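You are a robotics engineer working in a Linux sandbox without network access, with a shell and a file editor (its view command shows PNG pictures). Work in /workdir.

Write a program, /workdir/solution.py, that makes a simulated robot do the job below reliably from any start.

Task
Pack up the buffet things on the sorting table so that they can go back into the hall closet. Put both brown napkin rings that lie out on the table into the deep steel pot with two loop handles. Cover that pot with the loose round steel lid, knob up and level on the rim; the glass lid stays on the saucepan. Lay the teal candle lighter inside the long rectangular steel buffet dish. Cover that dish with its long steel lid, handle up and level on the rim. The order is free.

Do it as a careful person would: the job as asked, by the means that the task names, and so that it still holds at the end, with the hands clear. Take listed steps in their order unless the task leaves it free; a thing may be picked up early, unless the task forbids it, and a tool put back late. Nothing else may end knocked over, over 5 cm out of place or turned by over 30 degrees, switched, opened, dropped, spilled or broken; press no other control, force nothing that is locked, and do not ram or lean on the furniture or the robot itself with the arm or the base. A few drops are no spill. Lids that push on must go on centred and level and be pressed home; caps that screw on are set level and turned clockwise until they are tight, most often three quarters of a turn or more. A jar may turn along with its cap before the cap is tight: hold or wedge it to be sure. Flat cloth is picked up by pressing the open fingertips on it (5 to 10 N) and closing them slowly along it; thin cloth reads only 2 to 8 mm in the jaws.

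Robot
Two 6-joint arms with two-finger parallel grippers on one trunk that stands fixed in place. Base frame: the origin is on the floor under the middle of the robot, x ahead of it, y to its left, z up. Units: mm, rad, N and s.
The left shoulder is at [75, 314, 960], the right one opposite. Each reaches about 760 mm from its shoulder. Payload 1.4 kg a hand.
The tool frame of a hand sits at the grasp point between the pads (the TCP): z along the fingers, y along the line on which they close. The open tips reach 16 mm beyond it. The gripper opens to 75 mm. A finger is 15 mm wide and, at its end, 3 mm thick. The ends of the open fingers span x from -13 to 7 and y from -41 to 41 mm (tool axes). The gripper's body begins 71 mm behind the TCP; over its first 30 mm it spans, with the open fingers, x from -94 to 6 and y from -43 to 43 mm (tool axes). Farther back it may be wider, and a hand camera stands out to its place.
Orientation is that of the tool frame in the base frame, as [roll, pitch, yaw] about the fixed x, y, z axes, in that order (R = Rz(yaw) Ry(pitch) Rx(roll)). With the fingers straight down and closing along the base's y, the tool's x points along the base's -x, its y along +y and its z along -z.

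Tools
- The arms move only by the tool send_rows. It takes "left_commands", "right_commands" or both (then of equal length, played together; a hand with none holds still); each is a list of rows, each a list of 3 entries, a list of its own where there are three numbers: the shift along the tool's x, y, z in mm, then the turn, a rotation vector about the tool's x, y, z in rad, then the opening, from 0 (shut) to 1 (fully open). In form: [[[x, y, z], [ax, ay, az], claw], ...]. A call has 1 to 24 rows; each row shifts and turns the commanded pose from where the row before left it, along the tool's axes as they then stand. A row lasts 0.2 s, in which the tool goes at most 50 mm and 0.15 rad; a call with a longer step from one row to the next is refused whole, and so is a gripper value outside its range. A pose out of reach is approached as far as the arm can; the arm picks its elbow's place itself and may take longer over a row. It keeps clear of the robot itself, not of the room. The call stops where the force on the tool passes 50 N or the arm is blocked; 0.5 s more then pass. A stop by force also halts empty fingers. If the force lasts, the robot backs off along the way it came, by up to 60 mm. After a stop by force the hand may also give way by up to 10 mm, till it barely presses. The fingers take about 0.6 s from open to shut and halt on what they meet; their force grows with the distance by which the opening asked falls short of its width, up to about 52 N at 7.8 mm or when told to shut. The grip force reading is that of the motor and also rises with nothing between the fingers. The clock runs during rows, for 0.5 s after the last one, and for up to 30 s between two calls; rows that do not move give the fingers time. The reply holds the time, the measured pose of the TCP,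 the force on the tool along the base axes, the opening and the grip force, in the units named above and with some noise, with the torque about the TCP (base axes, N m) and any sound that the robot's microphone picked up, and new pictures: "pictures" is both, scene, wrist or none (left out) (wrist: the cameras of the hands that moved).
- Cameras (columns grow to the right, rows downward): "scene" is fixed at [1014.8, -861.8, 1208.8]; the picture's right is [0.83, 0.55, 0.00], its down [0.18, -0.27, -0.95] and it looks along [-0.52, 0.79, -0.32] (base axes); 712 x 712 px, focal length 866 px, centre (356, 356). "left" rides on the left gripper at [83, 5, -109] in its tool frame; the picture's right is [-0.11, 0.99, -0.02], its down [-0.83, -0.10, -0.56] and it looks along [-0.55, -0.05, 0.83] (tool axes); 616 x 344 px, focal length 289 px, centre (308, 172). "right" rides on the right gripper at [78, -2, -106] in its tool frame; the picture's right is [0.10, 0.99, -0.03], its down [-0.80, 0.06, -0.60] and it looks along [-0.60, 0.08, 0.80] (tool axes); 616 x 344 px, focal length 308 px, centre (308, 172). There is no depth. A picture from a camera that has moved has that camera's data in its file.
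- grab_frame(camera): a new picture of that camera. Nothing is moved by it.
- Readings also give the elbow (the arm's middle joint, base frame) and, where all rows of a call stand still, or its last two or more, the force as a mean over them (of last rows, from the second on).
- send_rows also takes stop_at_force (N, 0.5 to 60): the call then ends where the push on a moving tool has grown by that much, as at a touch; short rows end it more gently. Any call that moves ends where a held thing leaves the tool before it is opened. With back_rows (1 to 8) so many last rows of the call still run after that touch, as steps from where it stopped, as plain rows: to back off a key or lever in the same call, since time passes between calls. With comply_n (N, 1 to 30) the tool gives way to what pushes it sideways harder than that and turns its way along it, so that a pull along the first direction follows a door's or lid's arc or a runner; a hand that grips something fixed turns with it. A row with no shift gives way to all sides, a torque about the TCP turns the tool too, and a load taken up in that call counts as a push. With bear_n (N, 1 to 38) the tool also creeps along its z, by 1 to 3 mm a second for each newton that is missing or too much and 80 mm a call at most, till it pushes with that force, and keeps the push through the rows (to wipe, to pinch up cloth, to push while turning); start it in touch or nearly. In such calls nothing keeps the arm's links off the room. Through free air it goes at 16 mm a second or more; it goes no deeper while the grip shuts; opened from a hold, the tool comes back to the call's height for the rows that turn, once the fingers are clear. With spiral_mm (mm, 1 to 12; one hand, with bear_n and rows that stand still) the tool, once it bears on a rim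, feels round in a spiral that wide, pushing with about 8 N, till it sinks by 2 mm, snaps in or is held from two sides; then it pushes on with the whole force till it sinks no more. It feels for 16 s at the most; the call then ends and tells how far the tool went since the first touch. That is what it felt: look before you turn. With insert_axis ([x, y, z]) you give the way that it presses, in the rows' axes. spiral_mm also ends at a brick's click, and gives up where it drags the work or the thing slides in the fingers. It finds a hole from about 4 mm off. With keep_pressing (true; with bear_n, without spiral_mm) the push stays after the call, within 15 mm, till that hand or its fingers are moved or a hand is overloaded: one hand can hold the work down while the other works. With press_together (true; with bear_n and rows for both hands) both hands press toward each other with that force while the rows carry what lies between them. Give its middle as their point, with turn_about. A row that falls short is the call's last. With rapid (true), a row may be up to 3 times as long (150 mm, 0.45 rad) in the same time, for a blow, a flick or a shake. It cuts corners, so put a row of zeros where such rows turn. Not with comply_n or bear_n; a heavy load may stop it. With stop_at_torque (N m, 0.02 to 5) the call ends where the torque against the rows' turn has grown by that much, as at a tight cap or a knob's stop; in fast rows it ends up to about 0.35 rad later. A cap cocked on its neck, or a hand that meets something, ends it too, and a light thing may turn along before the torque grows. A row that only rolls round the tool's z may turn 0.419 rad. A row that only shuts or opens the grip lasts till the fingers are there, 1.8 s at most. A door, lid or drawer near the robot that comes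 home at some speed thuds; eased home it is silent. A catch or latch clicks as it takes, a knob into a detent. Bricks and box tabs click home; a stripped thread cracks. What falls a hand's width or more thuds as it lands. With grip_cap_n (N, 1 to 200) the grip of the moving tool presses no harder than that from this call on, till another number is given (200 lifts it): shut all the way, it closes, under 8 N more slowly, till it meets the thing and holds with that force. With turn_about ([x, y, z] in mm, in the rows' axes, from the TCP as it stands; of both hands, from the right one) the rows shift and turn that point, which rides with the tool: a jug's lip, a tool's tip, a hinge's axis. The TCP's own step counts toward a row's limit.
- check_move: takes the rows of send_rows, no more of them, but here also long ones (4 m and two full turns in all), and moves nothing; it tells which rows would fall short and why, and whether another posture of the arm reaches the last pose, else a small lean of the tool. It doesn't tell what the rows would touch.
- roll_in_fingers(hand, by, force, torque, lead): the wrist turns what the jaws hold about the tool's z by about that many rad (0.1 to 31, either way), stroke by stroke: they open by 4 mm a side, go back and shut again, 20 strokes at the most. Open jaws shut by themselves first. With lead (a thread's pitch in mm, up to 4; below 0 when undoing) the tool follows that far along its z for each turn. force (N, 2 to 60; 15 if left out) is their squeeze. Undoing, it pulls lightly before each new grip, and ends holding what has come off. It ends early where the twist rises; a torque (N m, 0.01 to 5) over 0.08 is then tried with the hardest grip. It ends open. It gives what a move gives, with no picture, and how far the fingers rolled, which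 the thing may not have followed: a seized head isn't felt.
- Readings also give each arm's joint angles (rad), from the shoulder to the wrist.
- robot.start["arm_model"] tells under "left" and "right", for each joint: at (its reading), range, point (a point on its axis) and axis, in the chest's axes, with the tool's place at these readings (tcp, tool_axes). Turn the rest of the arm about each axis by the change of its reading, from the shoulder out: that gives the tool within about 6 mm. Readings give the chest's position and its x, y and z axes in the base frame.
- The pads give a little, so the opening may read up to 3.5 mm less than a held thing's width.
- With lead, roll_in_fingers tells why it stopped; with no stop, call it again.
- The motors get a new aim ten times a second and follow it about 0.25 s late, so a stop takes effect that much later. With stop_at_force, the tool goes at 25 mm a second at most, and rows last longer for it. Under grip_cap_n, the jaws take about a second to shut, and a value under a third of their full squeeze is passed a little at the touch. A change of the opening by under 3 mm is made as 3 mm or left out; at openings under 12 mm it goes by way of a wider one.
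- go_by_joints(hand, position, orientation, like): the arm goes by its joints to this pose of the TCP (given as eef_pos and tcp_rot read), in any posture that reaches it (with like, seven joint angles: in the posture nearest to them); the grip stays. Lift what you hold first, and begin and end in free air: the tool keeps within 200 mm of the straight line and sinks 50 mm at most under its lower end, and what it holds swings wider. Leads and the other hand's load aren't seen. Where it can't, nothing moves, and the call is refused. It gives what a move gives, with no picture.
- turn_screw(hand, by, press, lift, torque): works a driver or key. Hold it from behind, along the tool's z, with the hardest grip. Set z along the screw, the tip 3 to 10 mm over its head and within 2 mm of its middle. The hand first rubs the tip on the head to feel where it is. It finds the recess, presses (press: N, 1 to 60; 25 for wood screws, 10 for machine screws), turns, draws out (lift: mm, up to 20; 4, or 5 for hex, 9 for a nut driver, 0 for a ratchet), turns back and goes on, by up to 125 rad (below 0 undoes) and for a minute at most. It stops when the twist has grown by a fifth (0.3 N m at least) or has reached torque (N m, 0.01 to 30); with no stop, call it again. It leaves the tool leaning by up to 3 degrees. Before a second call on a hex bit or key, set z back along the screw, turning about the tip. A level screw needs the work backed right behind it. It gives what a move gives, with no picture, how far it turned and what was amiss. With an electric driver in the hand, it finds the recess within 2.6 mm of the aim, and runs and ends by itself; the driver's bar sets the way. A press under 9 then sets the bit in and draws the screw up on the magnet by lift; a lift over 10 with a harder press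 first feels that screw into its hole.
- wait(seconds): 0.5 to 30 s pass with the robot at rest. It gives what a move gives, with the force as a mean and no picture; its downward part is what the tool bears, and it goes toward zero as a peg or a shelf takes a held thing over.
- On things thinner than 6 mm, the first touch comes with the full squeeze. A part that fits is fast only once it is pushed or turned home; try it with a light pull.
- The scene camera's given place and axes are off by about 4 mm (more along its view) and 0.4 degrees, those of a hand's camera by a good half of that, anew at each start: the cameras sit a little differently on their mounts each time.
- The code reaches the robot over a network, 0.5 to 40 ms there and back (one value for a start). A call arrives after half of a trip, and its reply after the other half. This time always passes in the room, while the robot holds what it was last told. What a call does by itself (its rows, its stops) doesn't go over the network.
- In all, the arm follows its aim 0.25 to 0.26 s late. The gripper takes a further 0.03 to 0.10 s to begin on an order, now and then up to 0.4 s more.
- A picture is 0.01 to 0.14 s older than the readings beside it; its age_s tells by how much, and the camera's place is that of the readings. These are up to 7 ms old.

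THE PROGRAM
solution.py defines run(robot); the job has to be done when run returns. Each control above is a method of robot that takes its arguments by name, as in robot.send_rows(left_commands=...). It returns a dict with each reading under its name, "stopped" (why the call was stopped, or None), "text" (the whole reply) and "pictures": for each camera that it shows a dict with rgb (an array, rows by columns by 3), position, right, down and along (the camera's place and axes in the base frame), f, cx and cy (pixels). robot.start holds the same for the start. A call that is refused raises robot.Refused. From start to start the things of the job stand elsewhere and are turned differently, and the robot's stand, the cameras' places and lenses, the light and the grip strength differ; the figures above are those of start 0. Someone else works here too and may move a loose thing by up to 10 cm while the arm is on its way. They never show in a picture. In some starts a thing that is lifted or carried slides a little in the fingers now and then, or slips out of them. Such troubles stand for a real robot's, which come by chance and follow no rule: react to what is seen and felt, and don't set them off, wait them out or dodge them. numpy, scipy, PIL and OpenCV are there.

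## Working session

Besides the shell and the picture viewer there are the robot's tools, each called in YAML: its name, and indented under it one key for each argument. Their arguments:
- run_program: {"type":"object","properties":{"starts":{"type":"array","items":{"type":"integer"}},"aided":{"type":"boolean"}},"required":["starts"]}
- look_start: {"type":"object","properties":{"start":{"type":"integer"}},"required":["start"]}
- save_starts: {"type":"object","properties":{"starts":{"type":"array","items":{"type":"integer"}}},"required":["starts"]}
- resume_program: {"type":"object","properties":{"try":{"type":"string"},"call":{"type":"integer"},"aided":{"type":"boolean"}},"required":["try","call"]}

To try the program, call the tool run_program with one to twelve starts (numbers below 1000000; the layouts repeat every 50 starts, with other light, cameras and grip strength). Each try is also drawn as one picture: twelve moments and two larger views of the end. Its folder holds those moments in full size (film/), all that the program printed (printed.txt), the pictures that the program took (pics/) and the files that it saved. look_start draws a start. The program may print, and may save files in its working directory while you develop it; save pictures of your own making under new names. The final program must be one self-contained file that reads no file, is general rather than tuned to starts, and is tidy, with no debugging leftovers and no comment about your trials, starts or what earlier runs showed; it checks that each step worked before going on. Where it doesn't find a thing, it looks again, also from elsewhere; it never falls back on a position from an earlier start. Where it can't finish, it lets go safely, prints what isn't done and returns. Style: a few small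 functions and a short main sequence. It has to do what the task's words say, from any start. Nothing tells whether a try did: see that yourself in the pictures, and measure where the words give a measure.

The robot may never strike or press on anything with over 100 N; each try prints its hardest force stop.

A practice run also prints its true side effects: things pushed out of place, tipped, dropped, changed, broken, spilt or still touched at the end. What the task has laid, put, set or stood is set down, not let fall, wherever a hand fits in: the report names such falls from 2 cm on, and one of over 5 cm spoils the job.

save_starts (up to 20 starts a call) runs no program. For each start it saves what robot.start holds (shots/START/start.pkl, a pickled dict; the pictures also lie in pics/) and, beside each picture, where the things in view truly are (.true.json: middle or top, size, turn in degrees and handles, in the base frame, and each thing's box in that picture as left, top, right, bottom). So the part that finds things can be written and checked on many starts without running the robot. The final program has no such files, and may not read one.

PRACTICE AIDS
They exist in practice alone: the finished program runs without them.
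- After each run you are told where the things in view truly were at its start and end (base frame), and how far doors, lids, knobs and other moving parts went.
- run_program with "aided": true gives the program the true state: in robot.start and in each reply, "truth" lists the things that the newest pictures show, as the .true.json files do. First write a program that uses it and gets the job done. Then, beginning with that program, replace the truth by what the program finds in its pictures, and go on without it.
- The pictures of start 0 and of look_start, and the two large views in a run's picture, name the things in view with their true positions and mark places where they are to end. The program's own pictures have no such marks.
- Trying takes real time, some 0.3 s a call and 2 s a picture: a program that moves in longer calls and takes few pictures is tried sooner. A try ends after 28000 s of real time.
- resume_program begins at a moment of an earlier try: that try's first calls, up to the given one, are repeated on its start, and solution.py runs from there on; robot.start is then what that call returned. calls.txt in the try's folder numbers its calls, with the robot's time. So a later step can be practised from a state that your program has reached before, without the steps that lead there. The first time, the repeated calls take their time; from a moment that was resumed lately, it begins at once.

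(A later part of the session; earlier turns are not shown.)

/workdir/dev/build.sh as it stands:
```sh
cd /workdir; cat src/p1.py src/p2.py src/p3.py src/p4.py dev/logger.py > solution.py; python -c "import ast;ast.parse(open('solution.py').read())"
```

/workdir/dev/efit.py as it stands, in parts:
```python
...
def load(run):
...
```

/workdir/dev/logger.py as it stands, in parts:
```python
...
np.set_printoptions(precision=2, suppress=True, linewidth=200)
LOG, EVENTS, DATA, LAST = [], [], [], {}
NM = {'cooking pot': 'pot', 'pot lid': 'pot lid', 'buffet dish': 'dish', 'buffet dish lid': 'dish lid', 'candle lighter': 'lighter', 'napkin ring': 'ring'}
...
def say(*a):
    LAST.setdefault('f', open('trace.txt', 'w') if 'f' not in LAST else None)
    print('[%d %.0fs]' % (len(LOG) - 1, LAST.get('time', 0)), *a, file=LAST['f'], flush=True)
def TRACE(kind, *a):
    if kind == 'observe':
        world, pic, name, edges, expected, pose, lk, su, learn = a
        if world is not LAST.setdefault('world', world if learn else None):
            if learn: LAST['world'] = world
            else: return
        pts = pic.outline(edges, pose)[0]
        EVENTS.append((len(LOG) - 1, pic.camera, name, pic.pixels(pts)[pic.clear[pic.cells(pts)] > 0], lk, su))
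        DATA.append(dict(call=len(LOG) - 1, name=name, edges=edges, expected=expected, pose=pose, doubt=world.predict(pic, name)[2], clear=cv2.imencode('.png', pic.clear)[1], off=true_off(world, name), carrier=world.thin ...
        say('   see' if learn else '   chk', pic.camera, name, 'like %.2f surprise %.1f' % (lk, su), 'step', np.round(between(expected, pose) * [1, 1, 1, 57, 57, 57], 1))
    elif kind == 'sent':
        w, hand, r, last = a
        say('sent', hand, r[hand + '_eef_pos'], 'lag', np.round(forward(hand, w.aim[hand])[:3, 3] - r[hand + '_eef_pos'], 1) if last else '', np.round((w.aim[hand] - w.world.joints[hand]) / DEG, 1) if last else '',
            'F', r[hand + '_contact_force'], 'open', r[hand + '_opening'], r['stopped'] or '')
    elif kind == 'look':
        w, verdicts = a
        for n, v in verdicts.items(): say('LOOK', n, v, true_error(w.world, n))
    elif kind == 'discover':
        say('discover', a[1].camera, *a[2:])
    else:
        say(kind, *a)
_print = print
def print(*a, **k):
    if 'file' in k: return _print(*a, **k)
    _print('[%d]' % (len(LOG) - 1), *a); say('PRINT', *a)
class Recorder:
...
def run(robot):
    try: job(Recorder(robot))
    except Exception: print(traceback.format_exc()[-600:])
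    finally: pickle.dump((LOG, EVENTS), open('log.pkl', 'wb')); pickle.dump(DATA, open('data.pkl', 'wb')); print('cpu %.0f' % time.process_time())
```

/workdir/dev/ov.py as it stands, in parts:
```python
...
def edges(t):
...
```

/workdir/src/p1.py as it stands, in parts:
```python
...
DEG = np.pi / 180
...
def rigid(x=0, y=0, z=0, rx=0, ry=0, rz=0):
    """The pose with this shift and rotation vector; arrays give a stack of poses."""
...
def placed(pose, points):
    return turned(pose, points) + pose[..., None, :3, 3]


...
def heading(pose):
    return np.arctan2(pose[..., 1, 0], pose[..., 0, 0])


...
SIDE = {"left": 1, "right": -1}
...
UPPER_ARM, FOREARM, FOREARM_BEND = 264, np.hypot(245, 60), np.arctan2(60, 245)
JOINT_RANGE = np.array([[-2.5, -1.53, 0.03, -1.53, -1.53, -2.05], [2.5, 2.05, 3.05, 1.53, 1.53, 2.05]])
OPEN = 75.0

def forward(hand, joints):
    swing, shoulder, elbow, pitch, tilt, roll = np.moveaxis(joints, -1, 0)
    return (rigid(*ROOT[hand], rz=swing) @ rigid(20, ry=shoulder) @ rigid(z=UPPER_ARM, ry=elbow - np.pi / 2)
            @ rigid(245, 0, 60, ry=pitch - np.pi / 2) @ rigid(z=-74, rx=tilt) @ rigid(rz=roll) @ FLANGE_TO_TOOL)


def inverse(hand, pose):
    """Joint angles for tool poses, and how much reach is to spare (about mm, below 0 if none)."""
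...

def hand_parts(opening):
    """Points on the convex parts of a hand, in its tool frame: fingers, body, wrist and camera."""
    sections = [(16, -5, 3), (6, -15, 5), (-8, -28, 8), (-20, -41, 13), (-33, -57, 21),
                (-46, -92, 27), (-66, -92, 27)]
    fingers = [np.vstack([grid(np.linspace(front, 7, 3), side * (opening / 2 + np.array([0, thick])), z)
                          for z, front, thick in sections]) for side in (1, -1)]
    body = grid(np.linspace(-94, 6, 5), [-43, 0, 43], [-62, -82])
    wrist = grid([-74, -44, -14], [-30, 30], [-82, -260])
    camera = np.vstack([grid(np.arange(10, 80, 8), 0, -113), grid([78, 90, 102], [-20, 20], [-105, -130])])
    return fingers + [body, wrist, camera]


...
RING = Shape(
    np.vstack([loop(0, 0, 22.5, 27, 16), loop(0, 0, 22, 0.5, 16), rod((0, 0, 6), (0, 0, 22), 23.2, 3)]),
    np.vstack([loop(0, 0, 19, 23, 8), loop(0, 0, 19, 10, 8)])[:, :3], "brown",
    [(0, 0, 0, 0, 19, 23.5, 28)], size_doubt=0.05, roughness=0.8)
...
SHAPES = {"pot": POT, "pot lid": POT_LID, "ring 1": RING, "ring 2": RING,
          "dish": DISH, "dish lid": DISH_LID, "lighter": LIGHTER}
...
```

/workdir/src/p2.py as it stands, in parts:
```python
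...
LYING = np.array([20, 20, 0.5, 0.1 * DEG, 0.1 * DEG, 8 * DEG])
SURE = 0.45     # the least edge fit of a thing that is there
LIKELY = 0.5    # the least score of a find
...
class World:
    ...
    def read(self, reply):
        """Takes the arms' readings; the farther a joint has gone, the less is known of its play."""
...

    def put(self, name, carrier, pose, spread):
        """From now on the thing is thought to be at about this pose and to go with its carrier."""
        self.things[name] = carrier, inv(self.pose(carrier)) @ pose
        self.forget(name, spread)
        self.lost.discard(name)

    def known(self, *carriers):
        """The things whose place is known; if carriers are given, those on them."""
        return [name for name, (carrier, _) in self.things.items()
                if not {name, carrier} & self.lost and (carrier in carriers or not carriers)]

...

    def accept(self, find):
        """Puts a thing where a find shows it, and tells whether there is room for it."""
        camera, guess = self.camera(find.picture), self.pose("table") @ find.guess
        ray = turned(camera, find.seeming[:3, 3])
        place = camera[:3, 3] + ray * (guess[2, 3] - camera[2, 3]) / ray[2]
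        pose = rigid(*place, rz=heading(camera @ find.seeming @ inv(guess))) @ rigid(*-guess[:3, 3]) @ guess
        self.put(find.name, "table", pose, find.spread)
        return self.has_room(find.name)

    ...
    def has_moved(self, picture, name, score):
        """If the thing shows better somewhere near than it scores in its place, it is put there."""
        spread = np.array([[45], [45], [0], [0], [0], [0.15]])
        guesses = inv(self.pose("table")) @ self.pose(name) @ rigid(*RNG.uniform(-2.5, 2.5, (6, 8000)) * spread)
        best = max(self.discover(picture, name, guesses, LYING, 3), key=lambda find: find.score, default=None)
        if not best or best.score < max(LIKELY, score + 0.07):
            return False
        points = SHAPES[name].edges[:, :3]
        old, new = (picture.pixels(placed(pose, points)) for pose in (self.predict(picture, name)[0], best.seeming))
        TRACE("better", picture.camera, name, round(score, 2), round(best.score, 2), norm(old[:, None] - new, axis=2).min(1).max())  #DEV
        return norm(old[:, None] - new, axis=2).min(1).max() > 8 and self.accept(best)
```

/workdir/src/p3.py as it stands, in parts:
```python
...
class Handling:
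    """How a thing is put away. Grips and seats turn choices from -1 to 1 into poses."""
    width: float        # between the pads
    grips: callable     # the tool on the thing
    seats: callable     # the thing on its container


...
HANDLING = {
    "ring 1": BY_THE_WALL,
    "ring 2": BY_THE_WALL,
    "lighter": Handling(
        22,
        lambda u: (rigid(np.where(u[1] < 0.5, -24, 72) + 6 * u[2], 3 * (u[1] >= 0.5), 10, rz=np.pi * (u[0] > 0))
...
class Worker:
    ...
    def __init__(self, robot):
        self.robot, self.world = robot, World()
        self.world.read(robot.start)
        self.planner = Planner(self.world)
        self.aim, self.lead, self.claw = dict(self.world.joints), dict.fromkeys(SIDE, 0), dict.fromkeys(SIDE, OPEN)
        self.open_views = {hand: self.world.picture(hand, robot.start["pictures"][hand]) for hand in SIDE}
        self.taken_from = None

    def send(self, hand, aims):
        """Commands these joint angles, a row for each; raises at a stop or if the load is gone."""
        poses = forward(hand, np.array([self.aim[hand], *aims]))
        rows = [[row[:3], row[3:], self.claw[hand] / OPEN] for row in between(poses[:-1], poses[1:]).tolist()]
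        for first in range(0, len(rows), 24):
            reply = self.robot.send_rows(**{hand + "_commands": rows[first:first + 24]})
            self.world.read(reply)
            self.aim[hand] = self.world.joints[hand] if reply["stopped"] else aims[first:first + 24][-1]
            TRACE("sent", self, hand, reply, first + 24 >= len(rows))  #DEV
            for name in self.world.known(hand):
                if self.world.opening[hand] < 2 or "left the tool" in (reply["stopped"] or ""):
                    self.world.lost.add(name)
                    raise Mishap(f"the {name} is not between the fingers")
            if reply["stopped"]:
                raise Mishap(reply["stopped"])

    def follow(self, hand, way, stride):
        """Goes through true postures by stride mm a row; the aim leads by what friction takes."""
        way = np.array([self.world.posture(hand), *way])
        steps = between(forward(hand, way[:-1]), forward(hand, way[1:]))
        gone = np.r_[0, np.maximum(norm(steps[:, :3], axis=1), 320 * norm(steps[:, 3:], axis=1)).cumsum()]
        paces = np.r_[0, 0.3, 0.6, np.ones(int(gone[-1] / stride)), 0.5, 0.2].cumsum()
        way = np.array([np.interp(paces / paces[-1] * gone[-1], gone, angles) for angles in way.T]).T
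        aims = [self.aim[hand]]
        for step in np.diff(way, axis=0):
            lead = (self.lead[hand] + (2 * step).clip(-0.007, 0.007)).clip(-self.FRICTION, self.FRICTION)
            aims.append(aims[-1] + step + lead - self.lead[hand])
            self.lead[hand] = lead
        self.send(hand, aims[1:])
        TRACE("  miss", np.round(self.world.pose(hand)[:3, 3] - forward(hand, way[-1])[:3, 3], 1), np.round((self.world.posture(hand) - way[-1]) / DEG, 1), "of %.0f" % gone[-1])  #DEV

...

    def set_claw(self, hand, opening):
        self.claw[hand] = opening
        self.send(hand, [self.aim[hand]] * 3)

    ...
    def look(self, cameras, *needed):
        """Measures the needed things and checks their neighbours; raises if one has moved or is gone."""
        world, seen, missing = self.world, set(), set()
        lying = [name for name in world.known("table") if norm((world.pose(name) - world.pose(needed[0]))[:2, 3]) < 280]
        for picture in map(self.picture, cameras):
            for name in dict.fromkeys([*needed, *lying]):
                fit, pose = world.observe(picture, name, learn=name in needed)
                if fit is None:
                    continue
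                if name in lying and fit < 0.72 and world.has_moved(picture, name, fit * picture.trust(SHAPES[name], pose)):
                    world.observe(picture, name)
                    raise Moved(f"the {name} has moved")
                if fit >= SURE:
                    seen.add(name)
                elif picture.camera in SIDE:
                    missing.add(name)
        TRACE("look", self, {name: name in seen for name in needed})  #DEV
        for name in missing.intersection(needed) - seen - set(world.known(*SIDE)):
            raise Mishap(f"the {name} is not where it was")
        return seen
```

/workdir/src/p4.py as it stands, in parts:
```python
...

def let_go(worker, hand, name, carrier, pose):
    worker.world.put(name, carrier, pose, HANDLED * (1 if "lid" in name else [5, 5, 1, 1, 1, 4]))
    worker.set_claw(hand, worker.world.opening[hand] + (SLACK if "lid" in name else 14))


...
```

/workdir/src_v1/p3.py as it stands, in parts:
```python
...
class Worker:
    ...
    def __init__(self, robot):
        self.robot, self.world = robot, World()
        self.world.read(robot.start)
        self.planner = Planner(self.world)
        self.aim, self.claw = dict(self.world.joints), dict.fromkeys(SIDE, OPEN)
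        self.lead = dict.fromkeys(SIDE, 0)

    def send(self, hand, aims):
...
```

View /workdir/dev/m1.png

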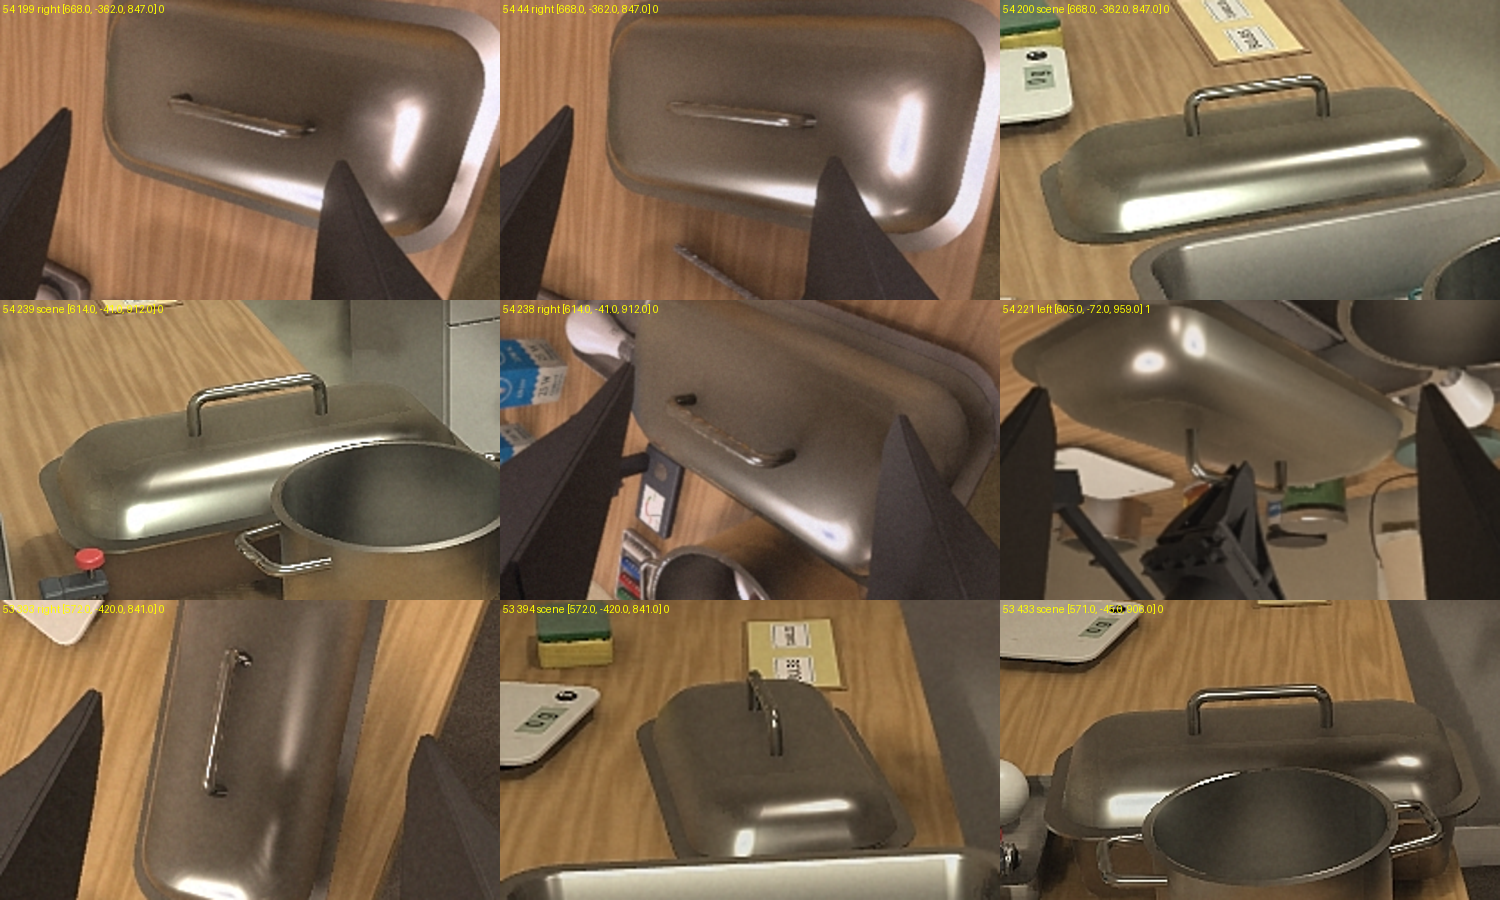

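```bash
cd /workdir && cat > dev/fric.py <<'E'
import sys,re,glob,pickle,numpy as np
exec(open('/workdir/src/p1.py').read())
np.set_printoptions(precision=2,suppress=True,linewidth=200)
def pose(r,h): return rigid(*r[h+'_eef_pos'],*Rotation.from_euler('xyz',r[h+'_tcp_rot']).as_rotvec())
for run in sorted(glob.glob('runs/'+sys.argv[1])):
    LOG,_=pickle.load(open(run+'/log.pkl','rb'))
    for h in SIDE:
        A=pose(LOG[0][2],h);moves=[]
        for n,kw,r in LOG:
            if h+'_commands' not in kw: continue
            if 'out of reach' in r['text'] or r['stopped']: break
            Q=[inverse(h,A)[0]]
            for s,t,c in kw[h+'_commands']: A=A@rigid(*s,*t);Q.append(inverse(h,A)[0])
            moves.append((np.array(Q),inverse(h,pose(r,h))[0],c>0 and len(Q)<25 and Q[-1][2]>.7 and len(Q)>4))
        F=np.arange(0,1.6,.05)[:,None]*DEG;q=moves[0][0][0]+0*F;E=[]
        for Q,m,ok in moves:
            for a in Q: q=q.clip(a-F,a+F)
            if ok: E.append(q-m)
        E=np.array(E)/DEG;i=E.std(0).argmin(0)
        print(run[-2:],h[0],len(E),'friction',F[i,0]/DEG,'resid',E.std(0).min(0),'raw',E.std(0)[0],'bias',E.mean(0)[i,range(6)])
E
python dev/fric.py '00[678]_*'
```

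```text
52 l 33 friction [0.15 0.55 0.4  0.35 0.35 0.3 ] resid [0.13 0.34 0.44 0.28 0.15 0.19] raw [0.19 0.65 0.59 0.46 0.37 0.33] bias [-0.15 -0.15  0.2  -0.1   0.04  0.12]
52 r 20 friction [0.2  0.55 0.3  0.35 0.35 0.35] resid [0.17 0.29 0.46 0.27 0.17 0.2 ] raw [0.26 0.6  0.55 0.43 0.38 0.41] bias [ 0.04 -0.16  0.07 -0.08  0.04 -0.03]
53 l 31 friction [0.1  0.55 0.5  0.4  0.25 0.25] resid [0.12 0.17 0.32 0.34 0.15 0.19] raw [0.16 0.51 0.58 0.52 0.27 0.32] bias [-0.19  0.07 -0.11 -0.09  0.2   0.16]
53 r 25 friction [0.2  0.6  0.3  0.35 0.3  0.25] resid [0.18 0.33 0.42 0.23 0.17 0.2 ] raw [0.26 0.6  0.51 0.38 0.31 0.32] bias [-0.06 -0.08 -0.07 -0.09  0.07  0.18]
54 l 37 friction [0.2  0.6  0.5  0.4  0.3  0.25] resid [0.13 0.31 0.45 0.39 0.12 0.18] raw [0.23 0.6  0.67 0.55 0.3  0.3 ] bias [-0.07  0.05 -0.38  0.25  0.02  0.12]
54 r 28 friction [0.2  0.55 0.35 0.35 0.3  0.25] resid [0.13 0.28 0.28 0.24 0.18 0.15] raw [0.21 0.58 0.44 0.43 0.33 0.28] bias [-0.02 -0.1  -0.1   0.07  0.01  0.05]
57 l 37 friction [0.1  0.45 0.35 0.4  0.3  0.25] resid [0.16 0.39 0.56 0.38 0.19 0.19] raw [0.2  0.64 0.66 0.53 0.33 0.3 ] bias [-0.13 -0.11  0.07 -0.06  0.01  0.17]
57 r 31 friction [0.15 0.5  0.45 0.4  0.2  0.25] resid [0.19 0.3  0.31 0.23 0.22 0.21] raw [0.24 0.53 0.55 0.46 0.29 0.32] bias [ 0.08 -0.01 -0.1  -0.18 -0.06 -0.04]
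52 l 10 friction [0.25 0.7  0.45 0.3  0.25 0.3 ] resid [0.07 0.19 0.3  0.28 0.17 0.15] raw [0.21 0.7  0.54 0.41 0.28 0.28] bias [ 0.03 -0.02 -0.16 -0.    0.06 -0.09]
52 r 2 friction [0.9  0.4  0.45 0.25 0.25 0.2 ] resid [0.   0.   0.02 0.01 0.01 0.02] raw [0.21 0.4  0.43 0.26 0.24 0.22] bias [-0.62 -0.02 -0.21  0.24  0.08  0.27]
54 l 8 friction [0.3  0.55 0.25 0.2  0.3  0.15] resid [0.13 0.19 0.25 0.18 0.09 0.13] raw [0.28 0.57 0.34 0.26 0.27 0.19] bias [-0.01  0.15 -0.24  0.13  0.02  0.03]
54 r 2 friction [0.75 0.25 0.2  0.2  0.75 0.1 ] resid [0.   0.02 0.   0.02 0.   0.02] raw [0.1  0.27 0.2  0.18 0.04 0.12] bias [-0.34 -0.13 -0.16  0.09 -0.65 -0.11]
52 l 49 friction [0.25 0.5  0.25 0.2  0.35 0.25] resid [0.16 0.3  0.47 0.32 0.19 0.21] raw [0.29 0.53 0.54 0.39 0.36 0.31] bias [-0.    0.08 -0.19  0.03  0.01  0.01]
52 r 38 friction [0.15 0.55 0.45 0.2  0.3  0.3 ] resid [0.23 0.35 0.46 0.28 0.18 0.19] raw [0.26 0.6  0.6  0.33 0.34 0.37] bias [-0.13  0.31 -0.61  0.29  0.06  0.14]
53 l 119 friction [0.2  0.5  0.3  0.4  0.25 0.25] resid [0.21 0.34 0.49 0.35 0.2  0.23] raw [0.28 0.55 0.56 0.53 0.31 0.35] bias [ 0.13 -0.24  0.28 -0.1  -0.05 -0.25]
53 r 68 friction [0.25 0.35 0.35 0.3  0.25 0.25] resid [0.12 0.3  0.39 0.24 0.21 0.17] raw [0.28 0.46 0.51 0.39 0.32 0.3 ] bias [-0.07 -0.12  0.09 -0.03  0.05  0.05]
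54 l 64 friction [0.2  0.5  0.5  0.35 0.25 0.2 ] resid [0.15 0.3  0.37 0.28 0.19 0.19] raw [0.25 0.54 0.55 0.42 0.29 0.28] bias [ 0.01 -0.1  -0.01  0.04  0.03 -0.07]
54 r 36 friction [0.15 0.6  0.3  0.25 0.25 0.3 ] resid [0.12 0.43 0.45 0.37 0.17 0.17] raw [0.19 0.7  0.55 0.44 0.29 0.34] bias [-0.08 -0.13  0.33 -0.28  0.06 -0.  ]
```

```bash
cd /workdir && python - <<'E'
import re
def sub(f,a,b,n=1):
    s=open(f).read(); assert s.count(a)>=1,(f,a); open(f,'w').write(s.replace(a,b) if n==0 else s.replace(a,b,n))
p1,p2,p3,p4=[f'src/p{i}.py' for i in (1,2,3,4)]
sub(p1,'''def hand_parts(''','''def feasible(joints):
    """The nearest joint angles that are in range, with the elbow not quite stretched."""
    return (joints + max(0, FOREARM_BEND + 0.24 - joints[2]) * np.array([0, -0.5, 1, -0.5, 0, 0])).clip(*JOINT_RANGE)


def sag(hand, joints):
    """How far the joints must be aimed off to hold up one newton."""
    return (forward(hand, joints + 1e-3 * np.eye(6)) - forward(hand, joints))[:, 2, 3] / STIFFNESS


def hand_parts(''')
sub(p1,'OPEN = 75.0','STIFFNESS = np.array([80, 80, 80, 10, 10, 10])  # N m per rad\nOPEN = 75.0')
sub(p3,'''    grips: callable ''','''    weight: float       # in N, roughly
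    grips: callable ''')
sub(p3,'    6,\n    lambda','    6, 0,\n    lambda')
sub(p3,'        22,\n','        22, 0.5,\n');sub(p3,'        10,\n','        10, 3.8,\n');sub(p3,'        33,\n','        33, 2,\n')
sub(p3,'''        self.aim, self.lead, self.claw = dict(self.world.joints), dict.fromkeys(SIDE, 0), dict.fromkeys(SIDE, OPEN)
''','''        self.aim, self.claw = dict(self.world.joints), dict.fromkeys(SIDE, OPEN)
        self.lead, self.lift = dict.fromkeys(SIDE, 0), dict.fromkeys(SIDE, 0)
''')
sub(p3,'''            self.aim[hand] = self.world.joints[hand] if reply["stopped"] else aims[first:first + 24][-1]
''','''            self.aim[hand] = aims[first:first + 24][-1]
            if reply["stopped"]:
                self.aim[hand], self.lead[hand], self.lift[hand] = self.world.joints[hand], 0, 0
''')
sub(p3,'the aim leads by what friction takes."""','the aim makes up for friction and load."""')
sub(p3,'''        aims = [self.aim[hand]]
        for step in np.diff(way, axis=0):
            lead = (self.lead[hand] + (2 * step).clip(-0.007, 0.007)).clip(-self.FRICTION, self.FRICTION)
            aims.append(aims[-1] + step + lead - self.lead[hand])
            self.lead[hand] = lead
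''','''        weight = sum(HANDLING[name].weight for name in self.world.known(hand))
        aims, friction = [self.aim[hand]], self.FRICTION * (1 + 0.12 * weight)
        for step, posture in zip(np.diff(way, axis=0), way[1:]):
            lead = (self.lead[hand] + (2 * step).clip(-0.007, 0.007)).clip(-friction, friction)
            lift = (self.lift[hand] + weight * sag(hand, posture)) / 2
            aims.append(feasible(aims[-1] + step + lead - self.lead[hand] + lift - self.lift[hand]))
            self.lead[hand], self.lift[hand] = lead, lift
''')
sub(p3,'''    def set_claw(''','''    def relax(self, hand):
        """Stops bearing or pressing, so that a load comes to rest on what is under it."""
        self.lead[hand] = self.lift[hand] = 0
        self.send(hand, np.linspace(self.aim[hand], feasible(self.world.joints[hand]), 5)[1:])

    def set_claw(''')
sub(p3,'''        for picture in map(self.picture, cameras):
''','''        TRACE("before", self, cameras, needed)  #DEV
        for name in needed:
            world.loosen(name, NUDGE if name in lying else SLIP)
        for picture in [self.picture(camera) for camera in cameras]:
''')
sub(p2,'''    def put(self''','''    def loosen(self, name, spread):
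        self.doubt[self.slot[name], self.slot[name]] += np.diag(np.square(spread))

    def put(self''')
sub(p2,'''        self.things[name] = carrier, inv''','''        TRACE("put", self, name, carrier, pose, spread)  #DEV
        self.things[name] = carrier, inv''')
sub(p2,'SURE = 0.45','''NUDGE = np.array([1.5, 1.5, 0, 0, 0, 0.5 * DEG])
SLIP = np.array([0.5, 0.5, 0.5, 0.5 * DEG, 0.5 * DEG, 0.3 * DEG])
SURE = 0.45''')
s=open(p2).read();i=s.index('        points = SHAPES[name].edges[:, :3]\n        old, new')
open(p2,'w').write(s[:i]+'''        old, new = (placed(pose, SHAPES[name].edges[:, :3]) for pose in (self.pose(name), self.found_pose(best)))
        TRACE("better", picture.camera, name, round(score, 2), round(best.score, 2), norm(old[:, None] - new, axis=2).min(1).max())  #DEV
        return norm(old[:, None] - new, axis=2).min(1).max() > 15 and self.accept(best)
''')
sub(p2,'''    def accept(self, find):
        """Puts a thing where a find shows it, and tells whether there is room for it."""
''','''    def found_pose(self, find):
''')
sub(p2,'''        pose = rigid(*place, rz=heading(camera @ find.seeming @ inv(guess))) @ rigid(*-guess[:3, 3]) @ guess
        self.put(find.name, "table", pose, find.spread)
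''','''        return rigid(*place, rz=heading(camera @ find.seeming @ inv(guess))) @ rigid(*-guess[:3, 3]) @ guess

    def accept(self, find):
        """Puts a thing where a find shows it, and tells whether there is room for it."""
        self.put(find.name, "table", self.found_pose(find), find.spread)
''')
sub(p4,'''def let_go(worker, hand, name, carrier, pose):
''','''def let_go(worker, hand, name, carrier, pose):
    worker.relax(hand)
''')
L='dev/logger.py'
sub(L,"    elif kind == 'discover':\n        say('discover', a[1].camera, *a[2:])","""    elif kind == 'before':
        w, cameras, needed = a; LAST['world'] = w.world
        STORY.append(('look', len(LOG), cameras, needed, copy.deepcopy(vars(w.world))))
    elif kind == 'put':
        world, name, carrier, pose, spread = a
        if world is LAST.get('world'):
            STORY.append(('put', len(LOG), name, carrier, inv(world.pose(carrier)) @ pose, spread, name in world.things and np.allclose(pose, world.pose(name))))""")
sub(L,"LOG, EVENTS, DATA, LAST = [], [], [], {}","LOG, EVENTS, DATA, LAST, STORY = [], [], [], {}, []")
sub(L,"print('cpu","pickle.dump(STORY, open('story.pkl', 'wb')); print('cpu")
sub(L,"    _print('[%d]' % (len(LOG) - 1), *a); say","    LAST['prints'] = LAST.get('prints', 0) + 1\n    if LAST['prints'] == 25: raise RuntimeError('too much trouble')\n    _print('[%d]' % (len(LOG) - 1), *a); say")
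open('dev/ed.py','w').write('''def sub(f,a,b):
    s=open(f).read(); assert s.count(a)==1,(f,s.count(a),a); open(f,'w').write(s.replace(a,b))
def cut(f,a,b,new):
    s=open(f).read(); i=s.index(a); j=s.index(b,i+1) if b else len(s); open(f,'w').write(s[:i]+new+s[j:])
p1,p2,p3,p4=[f'/workdir/src/p{i}.py' for i in (1,2,3,4)];L='/workdir/dev/logger.py'
''')
E
sh dev/build.sh; df -h /workdir | tail -1; du -sh runs/008_start52
```

```text
/dev/vda        252G  2.4G   79G   3% /
77M	runs/008_start52
```

run_program:
  starts: [54,55,57,59,61,63]
  aided: true

```text
start 54: the program ran to its end; ended at 487 s after 302 calls; force stops 0; side effects: none; picture: runs/009_start54/film.png
truly, at the start (base frame, mm): napkin ring middle [479.0, 270.0, 824.0], turned -108.0 degrees; napkin ring middle [640.0, 305.0, 824.0], turned 24.0 degrees; pot lid middle [497.0, 427.0, 835.0], turned -16.0 degrees; cooking pot middle [555.0, 134.0, 870.0], turned 19.0 degrees; candle lighter middle [608.0, -219.0, 819.0], turned -14.0 degrees; buffet dish lid middle [668.0, -362.0, 847.0], turned 5.0 degrees; buffet dish middle [614.0, -49.0, 841.0], turned 6.0 degrees; lighter trigger middle [570.0, -218.0, 819.0], slid to -0.0 (shut 0.0, open 8.0); medicine bottle middle [604.0, 590.0, 877.0], turned -28.0 degrees; lid middle [604.0, 590.0, 938.0], turned -28.0 degrees; battery middle [752.0, 346.0, 820.0], turned -84.0 degrees; battery middle [755.0, 319.0, 820.0], turned -84.0 degrees; battery middle [758.0, 292.0, 820.0], turned -84.0 degrees; small tray middle [756.0, 304.0, 815.0], turned -84.0 degrees; battery middle [761.0, 262.0, 820.0], turned -84.0 degrees; meter pointer middle [749.0, 188.0, 824.0], turned to 0.0 degrees (shut 0.0, open 70.0)
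truly, at the end (base frame, mm): pot lid middle [555.0, 133.0, 957.0], turned -91.0 degrees; cooking pot middle [555.0, 134.0, 870.0], turned 19.0 degrees; buffet dish lid middle [612.0, -50.0, 912.0], turned 6.0 degrees; buffet dish middle [614.0, -49.0, 841.0], turned 6.0 degrees; lid middle [604.0, 590.0, 938.0], turned -28.0 degrees
truly, parts that move: lighter trigger slides from 0 (shut) to 8 (open) mm: -0 at the start, -0 to -0 on the way, -0 at the end; meter pointer turns from 0 (shut) to 70 (open) degrees: 0 at the start, 0 to 0 on the way, 0 at the end; lighter safety catch slides from 0 (shut) to 8 (open) mm: 0 at the start, 0 to 0 on the way, 0 at the end; battery tester button slides from 0 (shut) to 8 (open) mm: -0 at the start, -0 to -0 on the way, -0 at the end; kitchen scale tare button slides from 0 (shut) to 2 (open) mm: -0 at the start, -0 to -0 on the way, -0 at the end; flashlight switch slides from 0 (shut) to 12 (open) mm: 0 at the start, 0 to 0 on the way, 0 at the end; table lamp switch slides from 0 (shut) to 14 (open) mm: 0 at the start, 0 to 0 on the way, 0 at the end
[302] All packed.
[302] cpu 97

start 55: the program did not end by itself; ended at 29 s after 22 calls; force stops 0; side effects: none; picture: runs/009_start55/film.png
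truly, at the start (base frame, mm): napkin ring middle [568.0, 336.0, 814.0], turned -74.0 degrees; napkin ring middle [699.0, 249.0, 814.0], turned 36.0 degrees; pot lid middle [564.0, 491.0, 826.0], turned 91.0 degrees; cooking pot middle [515.0, 176.0, 861.0], turned 64.0 degrees; candle lighter middle [570.0, -264.0, 810.0], turned -5.0 degrees; buffet dish lid middle [592.0, -401.0, 838.0], turned -174.0 degrees; buffet dish middle [593.0, -92.0, 832.0], turned -1.0 degrees; lighter trigger middle [533.0, -269.0, 810.0], slid to -0.0 (shut 0.0, open 8.0); lighter safety catch middle [539.0, -248.0, 822.0], slid to 0.0 (shut 0.0, open 8.0); medicine bottle middle [514.0, -601.0, 868.0], turned 165.0 degrees; forty-five watt bulb middle [843.0, -191.0, 826.0], turned 178.0 degrees
truly, at the end (base frame, mm): napkin ring middle [568.0, 336.0, 814.0], turned -74.0 degrees; napkin ring middle [699.0, 249.0, 814.0], turned 36.0 degrees; pot lid middle [564.0, 491.0, 826.0], turned 91.0 degrees; cooking pot middle [515.0, 176.0, 861.0], turned 64.0 degrees; candle lighter middle [570.0, -264.0, 810.0], turned -5.0 degrees; buffet dish top [593.0, -92.0, 803.0], turned -1.0 degrees; buffet dish lid middle [592.0, -401.0, 838.0], turned -174.0 degrees; buffet dish middle [593.0, -92.0, 832.0], turned -1.0 degrees; lighter safety catch middle [539.0, -248.0, 822.0], slid to 0.0 (shut 0.0, open 8.0); lighter trigger middle [533.0, -269.0, 810.0], slid to -0.0 (shut 0.0, open 8.0); lid middle [514.0, -601.0, 929.0], turned 165.0 degrees; medicine bottle middle [514.0, -601.0, 868.0], turned 165.0 degrees
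truly, parts that move: lighter trigger slides from 0 (shut) to 8 (open) mm: -0 at the start, -0 to -0 on the way, -0 at the end; lighter safety catch slides from 0 (shut) to 8 (open) mm: 0 at the start, 0 to 0 on the way, 0 at the end

start 57: the program ran to its end; ended at 1239 s after 761 calls; force stops 0; side effects: none; picture: runs/009_start57/film.png
truly, at the start (base frame, mm): napkin ring middle [439.0, 209.0, 810.0], turned -26.0 degrees; napkin ring middle [497.0, 280.0, 810.0], turned -31.0 degrees; pot lid middle [553.0, 478.0, 822.0], turned -147.0 degrees; cooking pot middle [531.0, 96.0, 857.0], turned 1.0 degrees; candle lighter middle [483.0, -236.0, 806.0], turned 2.0 degrees; buffet dish lid middle [513.0, -389.0, 834.0], turned 15.0 degrees; buffet dish middle [539.0, -105.0, 828.0], turned 0.0 degrees; lighter trigger middle [446.0, -245.0, 805.0], slid to -0.0 (shut 0.0, open 8.0); box of gauze pads middle [557.0, -578.0, 848.0], turned -61.0 degrees; battery middle [717.0, 273.0, 807.0], turned -90.0 degrees; battery middle [717.0, 246.0, 807.0], turned -90.0 degrees; small tray middle [717.0, 231.0, 802.0], turned -90.0 degrees; battery middle [717.0, 219.0, 807.0], turned -90.0 degrees; battery middle [717.0, 191.0, 807.0], turned -90.0 degrees; battery tester middle [702.0, 90.0, 840.0], turned -91.0 degrees; battery tester button middle [699.0, 58.0, 891.0], slid to -0.0 (shut 0.0, open 8.0)
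truly, at the end (base frame, mm): pot lid middle [553.0, 108.0, 943.0], turned 175.0 degrees; cooking pot middle [553.0, 108.0, 857.0], turned -2.0 degrees; candle lighter middle [483.0, -236.0, 806.0], turned 2.0 degrees; buffet dish top [539.0, -105.0, 799.0], turned 0.0 degrees; buffet dish lid middle [513.0, -389.0, 834.0], turned 15.0 degrees; buffet dish middle [539.0, -105.0, 828.0], turned 0.0 degrees; lighter safety catch middle [450.0, -224.0, 818.0], slid to 0.0 (shut 0.0, open 8.0); lighter trigger middle [446.0, -245.0, 805.0], slid to -0.0 (shut 0.0, open 8.0); box of gauze pads middle [557.0, -578.0, 848.0], turned -61.0 degrees
truly, parts that move: lighter trigger slides from 0 (shut) to 8 (open) mm: -0 at the start, -0 to -0 on the way, -0 at the end; battery tester button slides from 0 (shut) to 8 (open) mm: -0 at the start, -0 to -0 on the way, -0 at the end; lighter safety catch slides from 0 (shut) to 8 (open) mm: 0 at the start, 0 to 0 on the way, 0 at the end; meter pointer turns from 0 (shut) to 70 (open) degrees: 0 at the start, 0 to 0 on the way, 0 at the end; flashlight switch slides from 0 (shut) to 12 (open) mm: 0 at the start, 0 to 0 on the way, 0 at the end; hundred watt bulb carton lid turns from 0 (shut) to 160 (open) degrees: 0.8 at the start, 0.8 to 0.8 on the way, 0.8 at the end
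[152] ring 1: the ring 2 has moved
[215] ring 2: the pot has moved
[286] lighter: the dish can't be found
[311] lighter: the dish can't be found
[337] lighter: the dish can't be found
[360] lighter: the dish can't be found
[383] lighter: the dish can't be found
[406] lighter: the dish can't be found
[429] lighter: the dish can't be found
[452] dish lid: the dish can't be found
[475] dish lid: the dish can't be found
[501] dish lid: the dish can't be found
[526] dish lid: the dish can't be found
[549] dish lid: the dish can't be found
[572] dish lid: the dish can't be found
[595] dish lid: the dish can't be found
[761] Not done: lighter, dish lid
[761] cpu 275

start 59: the program ran to its end; ended at 542 s after 336 calls; force stops 0; side effects: none; picture: runs/009_start59/film.png
truly, at the start (base frame, mm): napkin ring middle [558.0, 160.0, 810.0], turned -26.0 degrees; napkin ring middle [660.0, 176.0, 810.0], turned -89.0 degrees; pot lid middle [554.0, 316.0, 823.0], turned -14.0 degrees; cooking pot middle [563.0, 30.0, 858.0], turned -12.0 degrees; candle lighter middle [570.0, -338.0, 807.0], turned 1.0 degrees; buffet dish lid middle [516.0, -542.0, 836.0], turned 84.0 degrees; buffet dish middle [588.0, -177.0, 830.0], turned -5.0 degrees; lighter safety catch middle [536.0, -325.0, 820.0], slid to 0.0 (shut 0.0, open 8.0); lighter trigger middle [533.0, -346.0, 807.0], slid to -0.0 (shut 0.0, open 8.0); medicine bottle middle [741.0, -434.0, 865.0], turned -179.0 degrees; lid middle [741.0, -434.0, 927.0], turned -179.0 degrees; forty-five watt bulb middle [828.0, -276.0, 823.0], turned 177.0 degrees; battery middle [800.0, 182.0, 808.0], turned -95.0 degrees; battery middle [798.0, 155.0, 808.0], turned -95.0 degrees; small tray middle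 [797.0, 140.0, 803.0], turned -95.0 degrees; battery middle [796.0, 128.0, 808.0], turned -95.0 degrees
truly, at the end (base frame, mm): pot lid middle [563.0, 29.0, 944.0], turned -37.0 degrees; cooking pot middle [563.0, 29.0, 858.0], turned -12.0 degrees; buffet dish lid middle [584.0, -177.0, 901.0], turned 176.0 degrees; buffet dish middle [588.0, -177.0, 830.0], turned -5.0 degrees
truly, parts that move: lighter safety catch slides from 0 (shut) to 8 (open) mm: 0 at the start, 0 to 0 on the way, 0 at the end; lighter trigger slides from 0 (shut) to 8 (open) mm: -0 at the start, -0 to -0 on the way, -0 at the end; kitchen scale tare button slides from 0 (shut) to 2 (open) mm: -0 at the start, -0 to -0 on the way, -0 at the end; battery tester button slides from 0 (shut) to 8 (open) mm: -0 at the start, -0 to -0 on the way, -0 at the end; flashlight switch slides from 0 (shut) to 12 (open) mm: 0 at the start, 0 to 0 on the way, 0 at the end
[336] All packed.
[336] cpu 109

start 61: the program ran to its end; ended at 739 s after 487 calls; force stops 0; side effects: none; picture: runs/009_start61/film.png
truly, at the start (base frame, mm): napkin ring middle [463.0, 180.0, 807.0], turned -77.0 degrees; napkin ring middle [541.0, 290.0, 807.0], turned 170.0 degrees; pot lid middle [531.0, 441.0, 819.0], turned -17.0 degrees; cooking pot middle [529.0, 59.0, 854.0], turned 4.0 degrees; candle lighter middle [560.0, -270.0, 803.0], turned -8.0 degrees; buffet dish lid middle [503.0, -411.0, 831.0], turned -2.0 degrees; buffet dish middle [552.0, -128.0, 825.0], turned -3.0 degrees; lighter trigger middle [523.0, -273.0, 802.0], slid to -0.0 (shut 0.0, open 8.0); lighter safety catch middle [529.0, -252.0, 815.0], slid to 0.0 (shut 0.0, open 8.0); box of gauze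 pads middle [467.0, -619.0, 845.0], turned -166.0 degrees; battery middle [753.0, 243.0, 803.0], turned -93.0 degrees; battery middle [752.0, 213.0, 803.0], turned -93.0 degrees; small tray middle [751.0, 196.0, 798.0], turned -93.0 degrees; battery middle [750.0, 183.0, 803.0], turned -93.0 degrees; body lotion pump bottle middle [776.0, -351.0, 881.0], turned 142.0 degrees; battery middle [748.0, 153.0, 803.0], turned -93.0 degrees
truly, at the end (base frame, mm): napkin ring middle [453.0, 174.0, 816.0], turned -47.0 degrees; pot lid middle [530.0, 60.0, 940.0], turned -134.0 degrees; cooking pot middle [530.0, 60.0, 854.0], turned 3.0 degrees; buffet dish lid middle [551.0, -130.0, 896.0], turned -4.0 degrees; buffet dish middle [552.0, -128.0, 825.0], turned -3.0 degrees; box of gauze pads middle [467.0, -619.0, 845.0], turned -166.0 degrees
truly, parts that move: lighter trigger slides from 0 (shut) to 8 (open) mm: -0 at the start, -0 to -0 on the way, -0 at the end; lighter safety catch slides from 0 (shut) to 8 (open) mm: 0 at the start, 0 to 0 on the way, 0 at the end; body lotion pump bottle pump slides from 0 (shut) to 13 (open) mm: -0 at the start, -0 to -0 on the way, -0 at the end; battery tester button slides from 0 (shut) to 8 (open) mm: -0 at the start, -0 to -0 on the way, -0 at the end; flashlight switch slides from 0 (shut) to 12 (open) mm: 0 at the start, 0 to 0 on the way, 0 at the end; meter pointer turns from 0 (shut) to 70 (open) degrees: 0 at the start, 0 to 0 on the way, 0 at the end; kitchen scale tare button slides from 0 (shut) to 2 (open) mm: -0 at the start, -0 to -0 on the way, -0 at the end
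[71] ring 1: the ring 1 is not between the fingers
[101] ring 1: the ring 1 can't be found
[128] ring 1: the ring 1 can't be found
[154] ring 1: the ring 1 can't be found
[181] ring 1: the ring 1 can't be found
[208] ring 1: the ring 1 can't be found
[234] ring 1: the ring 1 can't be found
[487] Not done: ring 1
[487] cpu 143

start 63: the program did not end by itself; ended at 28 s after 22 calls; force stops 0; side effects: none; picture: runs/009_start63/film.png
truly, at the start (base frame, mm): napkin ring middle [446.0, 237.0, 813.0], turned -93.0 degrees; napkin ring middle [541.0, 230.0, 813.0], turned -124.0 degrees; pot lid middle [506.0, 498.0, 824.0], turned 88.0 degrees; cooking pot middle [505.0, 111.0, 859.0], turned 11.0 degrees; candle lighter middle [517.0, -235.0, 808.0], turned 1.0 degrees; buffet dish lid middle [541.0, -375.0, 836.0], turned 5.0 degrees; buffet dish middle [537.0, -87.0, 831.0], turned -2.0 degrees; lighter trigger middle [481.0, -244.0, 808.0], slid to -0.0 (shut 0.0, open 8.0); battery middle [701.0, 230.0, 809.0], turned -102.0 degrees; battery middle [707.0, 258.0, 809.0], turned -102.0 degrees; battery middle [695.0, 202.0, 809.0], turned -102.0 degrees; small tray middle [703.0, 243.0, 804.0], turned -102.0 degrees; battery middle [712.0, 287.0, 809.0], turned -102.0 degrees; medicine bottle middle [810.0, -255.0, 866.0], turned -91.0 degrees; battery tester middle [745.0, 86.0, 842.0], turned -104.0 degrees; napkin middle [807.0, 443.0, 799.0], its own corners [[684.0, 568.0, 799.0], [680.0, 329.0, 799.0], [922.0, 323.0, 799.0], [926.0, 561.0, 799.0]], 100% lying open
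truly, at the end (base frame, mm): napkin ring middle [446.0, 237.0, 813.0], turned -93.0 degrees; napkin ring middle [541.0, 230.0, 813.0], turned -124.0 degrees; pot lid middle [506.0, 498.0, 824.0], turned 88.0 degrees; cooking pot middle [505.0, 111.0, 859.0], turned 11.0 degrees; candle lighter middle [517.0, -235.0, 808.0], turned 1.0 degrees; buffet dish top [537.0, -87.0, 801.0], turned -2.0 degrees; buffet dish lid middle [541.0, -375.0, 836.0], turned 5.0 degrees; buffet dish middle [537.0, -87.0, 831.0], turned -2.0 degrees; lighter safety catch middle [484.0, -223.0, 821.0], slid to 0.0 (shut 0.0, open 8.0); lighter trigger middle [481.0, -244.0, 808.0], slid to -0.0 (shut 0.0, open 8.0); tube bulb middle [484.0, -581.0, 865.0], turned 99.0 degrees
truly, parts that move: lighter trigger slides from 0 (shut) to 8 (open) mm: -0 at the start, -0 to -0 on the way, -0 at the end; lighter safety catch slides from 0 (shut) to 8 (open) mm: 0 at the start, 0 to 0 on the way, 0 at the end
```

```bash
cd /workdir && ls runs/009_start55 runs/009_start63; cat runs/009_start55/printed.txt runs/009_start63/printed.txt; tail -3 runs/009_start55/trace.txt runs/009_start63/trace.txt runs/009_start55/calls.txt 2>/dev/null || for f in runs/009_start55/trace.txt runs/009_start63/trace.txt runs/009_start55/calls.txt; do tail -n 3 $f | cut -c1-200; done; dmesg 2>/dev/null | tail -5; free -m
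```

```text
runs/009_start55:
calls.txt
film
film.png
pics
printed.txt
solution.py
trace.txt

runs/009_start63:
calls.txt
film
film.png
pics
printed.txt
solution.py
trace.txt
[21 26s] route right 0.3
[22 29s] sent right [296.6, -300.5, 1077.1] lag [ 2.5 -0.5  1.8] [-0.1  0.4 -0.7 -0.  -0.1 -0.2] F [-2.4, -1.4, -3.2] open 75.0 
[22 29s]   miss [-1.2 -0.5 -1.3] [ 0.1 -0.1  0.4  0.  -0.3 -0.1] of 198
[21 25s] route right 0.3
[22 28s] sent right [298.0, -299.1, 1076.9] lag [ 2.6 -0.2  1.6] [ 0.1  0.4 -0.7 -0.  -0.2 -0. ] F [-0.8, -1.8, -1.0] open 74.9 
[22 28s]   miss [ 0.2  0.9 -1.5] [ 0.3  0.   0.3 -0.2 -0.3 -0.5] of 198
20 26.1 s send_rows
21 26.1 s grab_frame
22 28.6 s send_rows
               total        used        free      shared  buff/cache   available
Mem:            3983         337        3634          13         233        3646
Swap:              0           0           0
```

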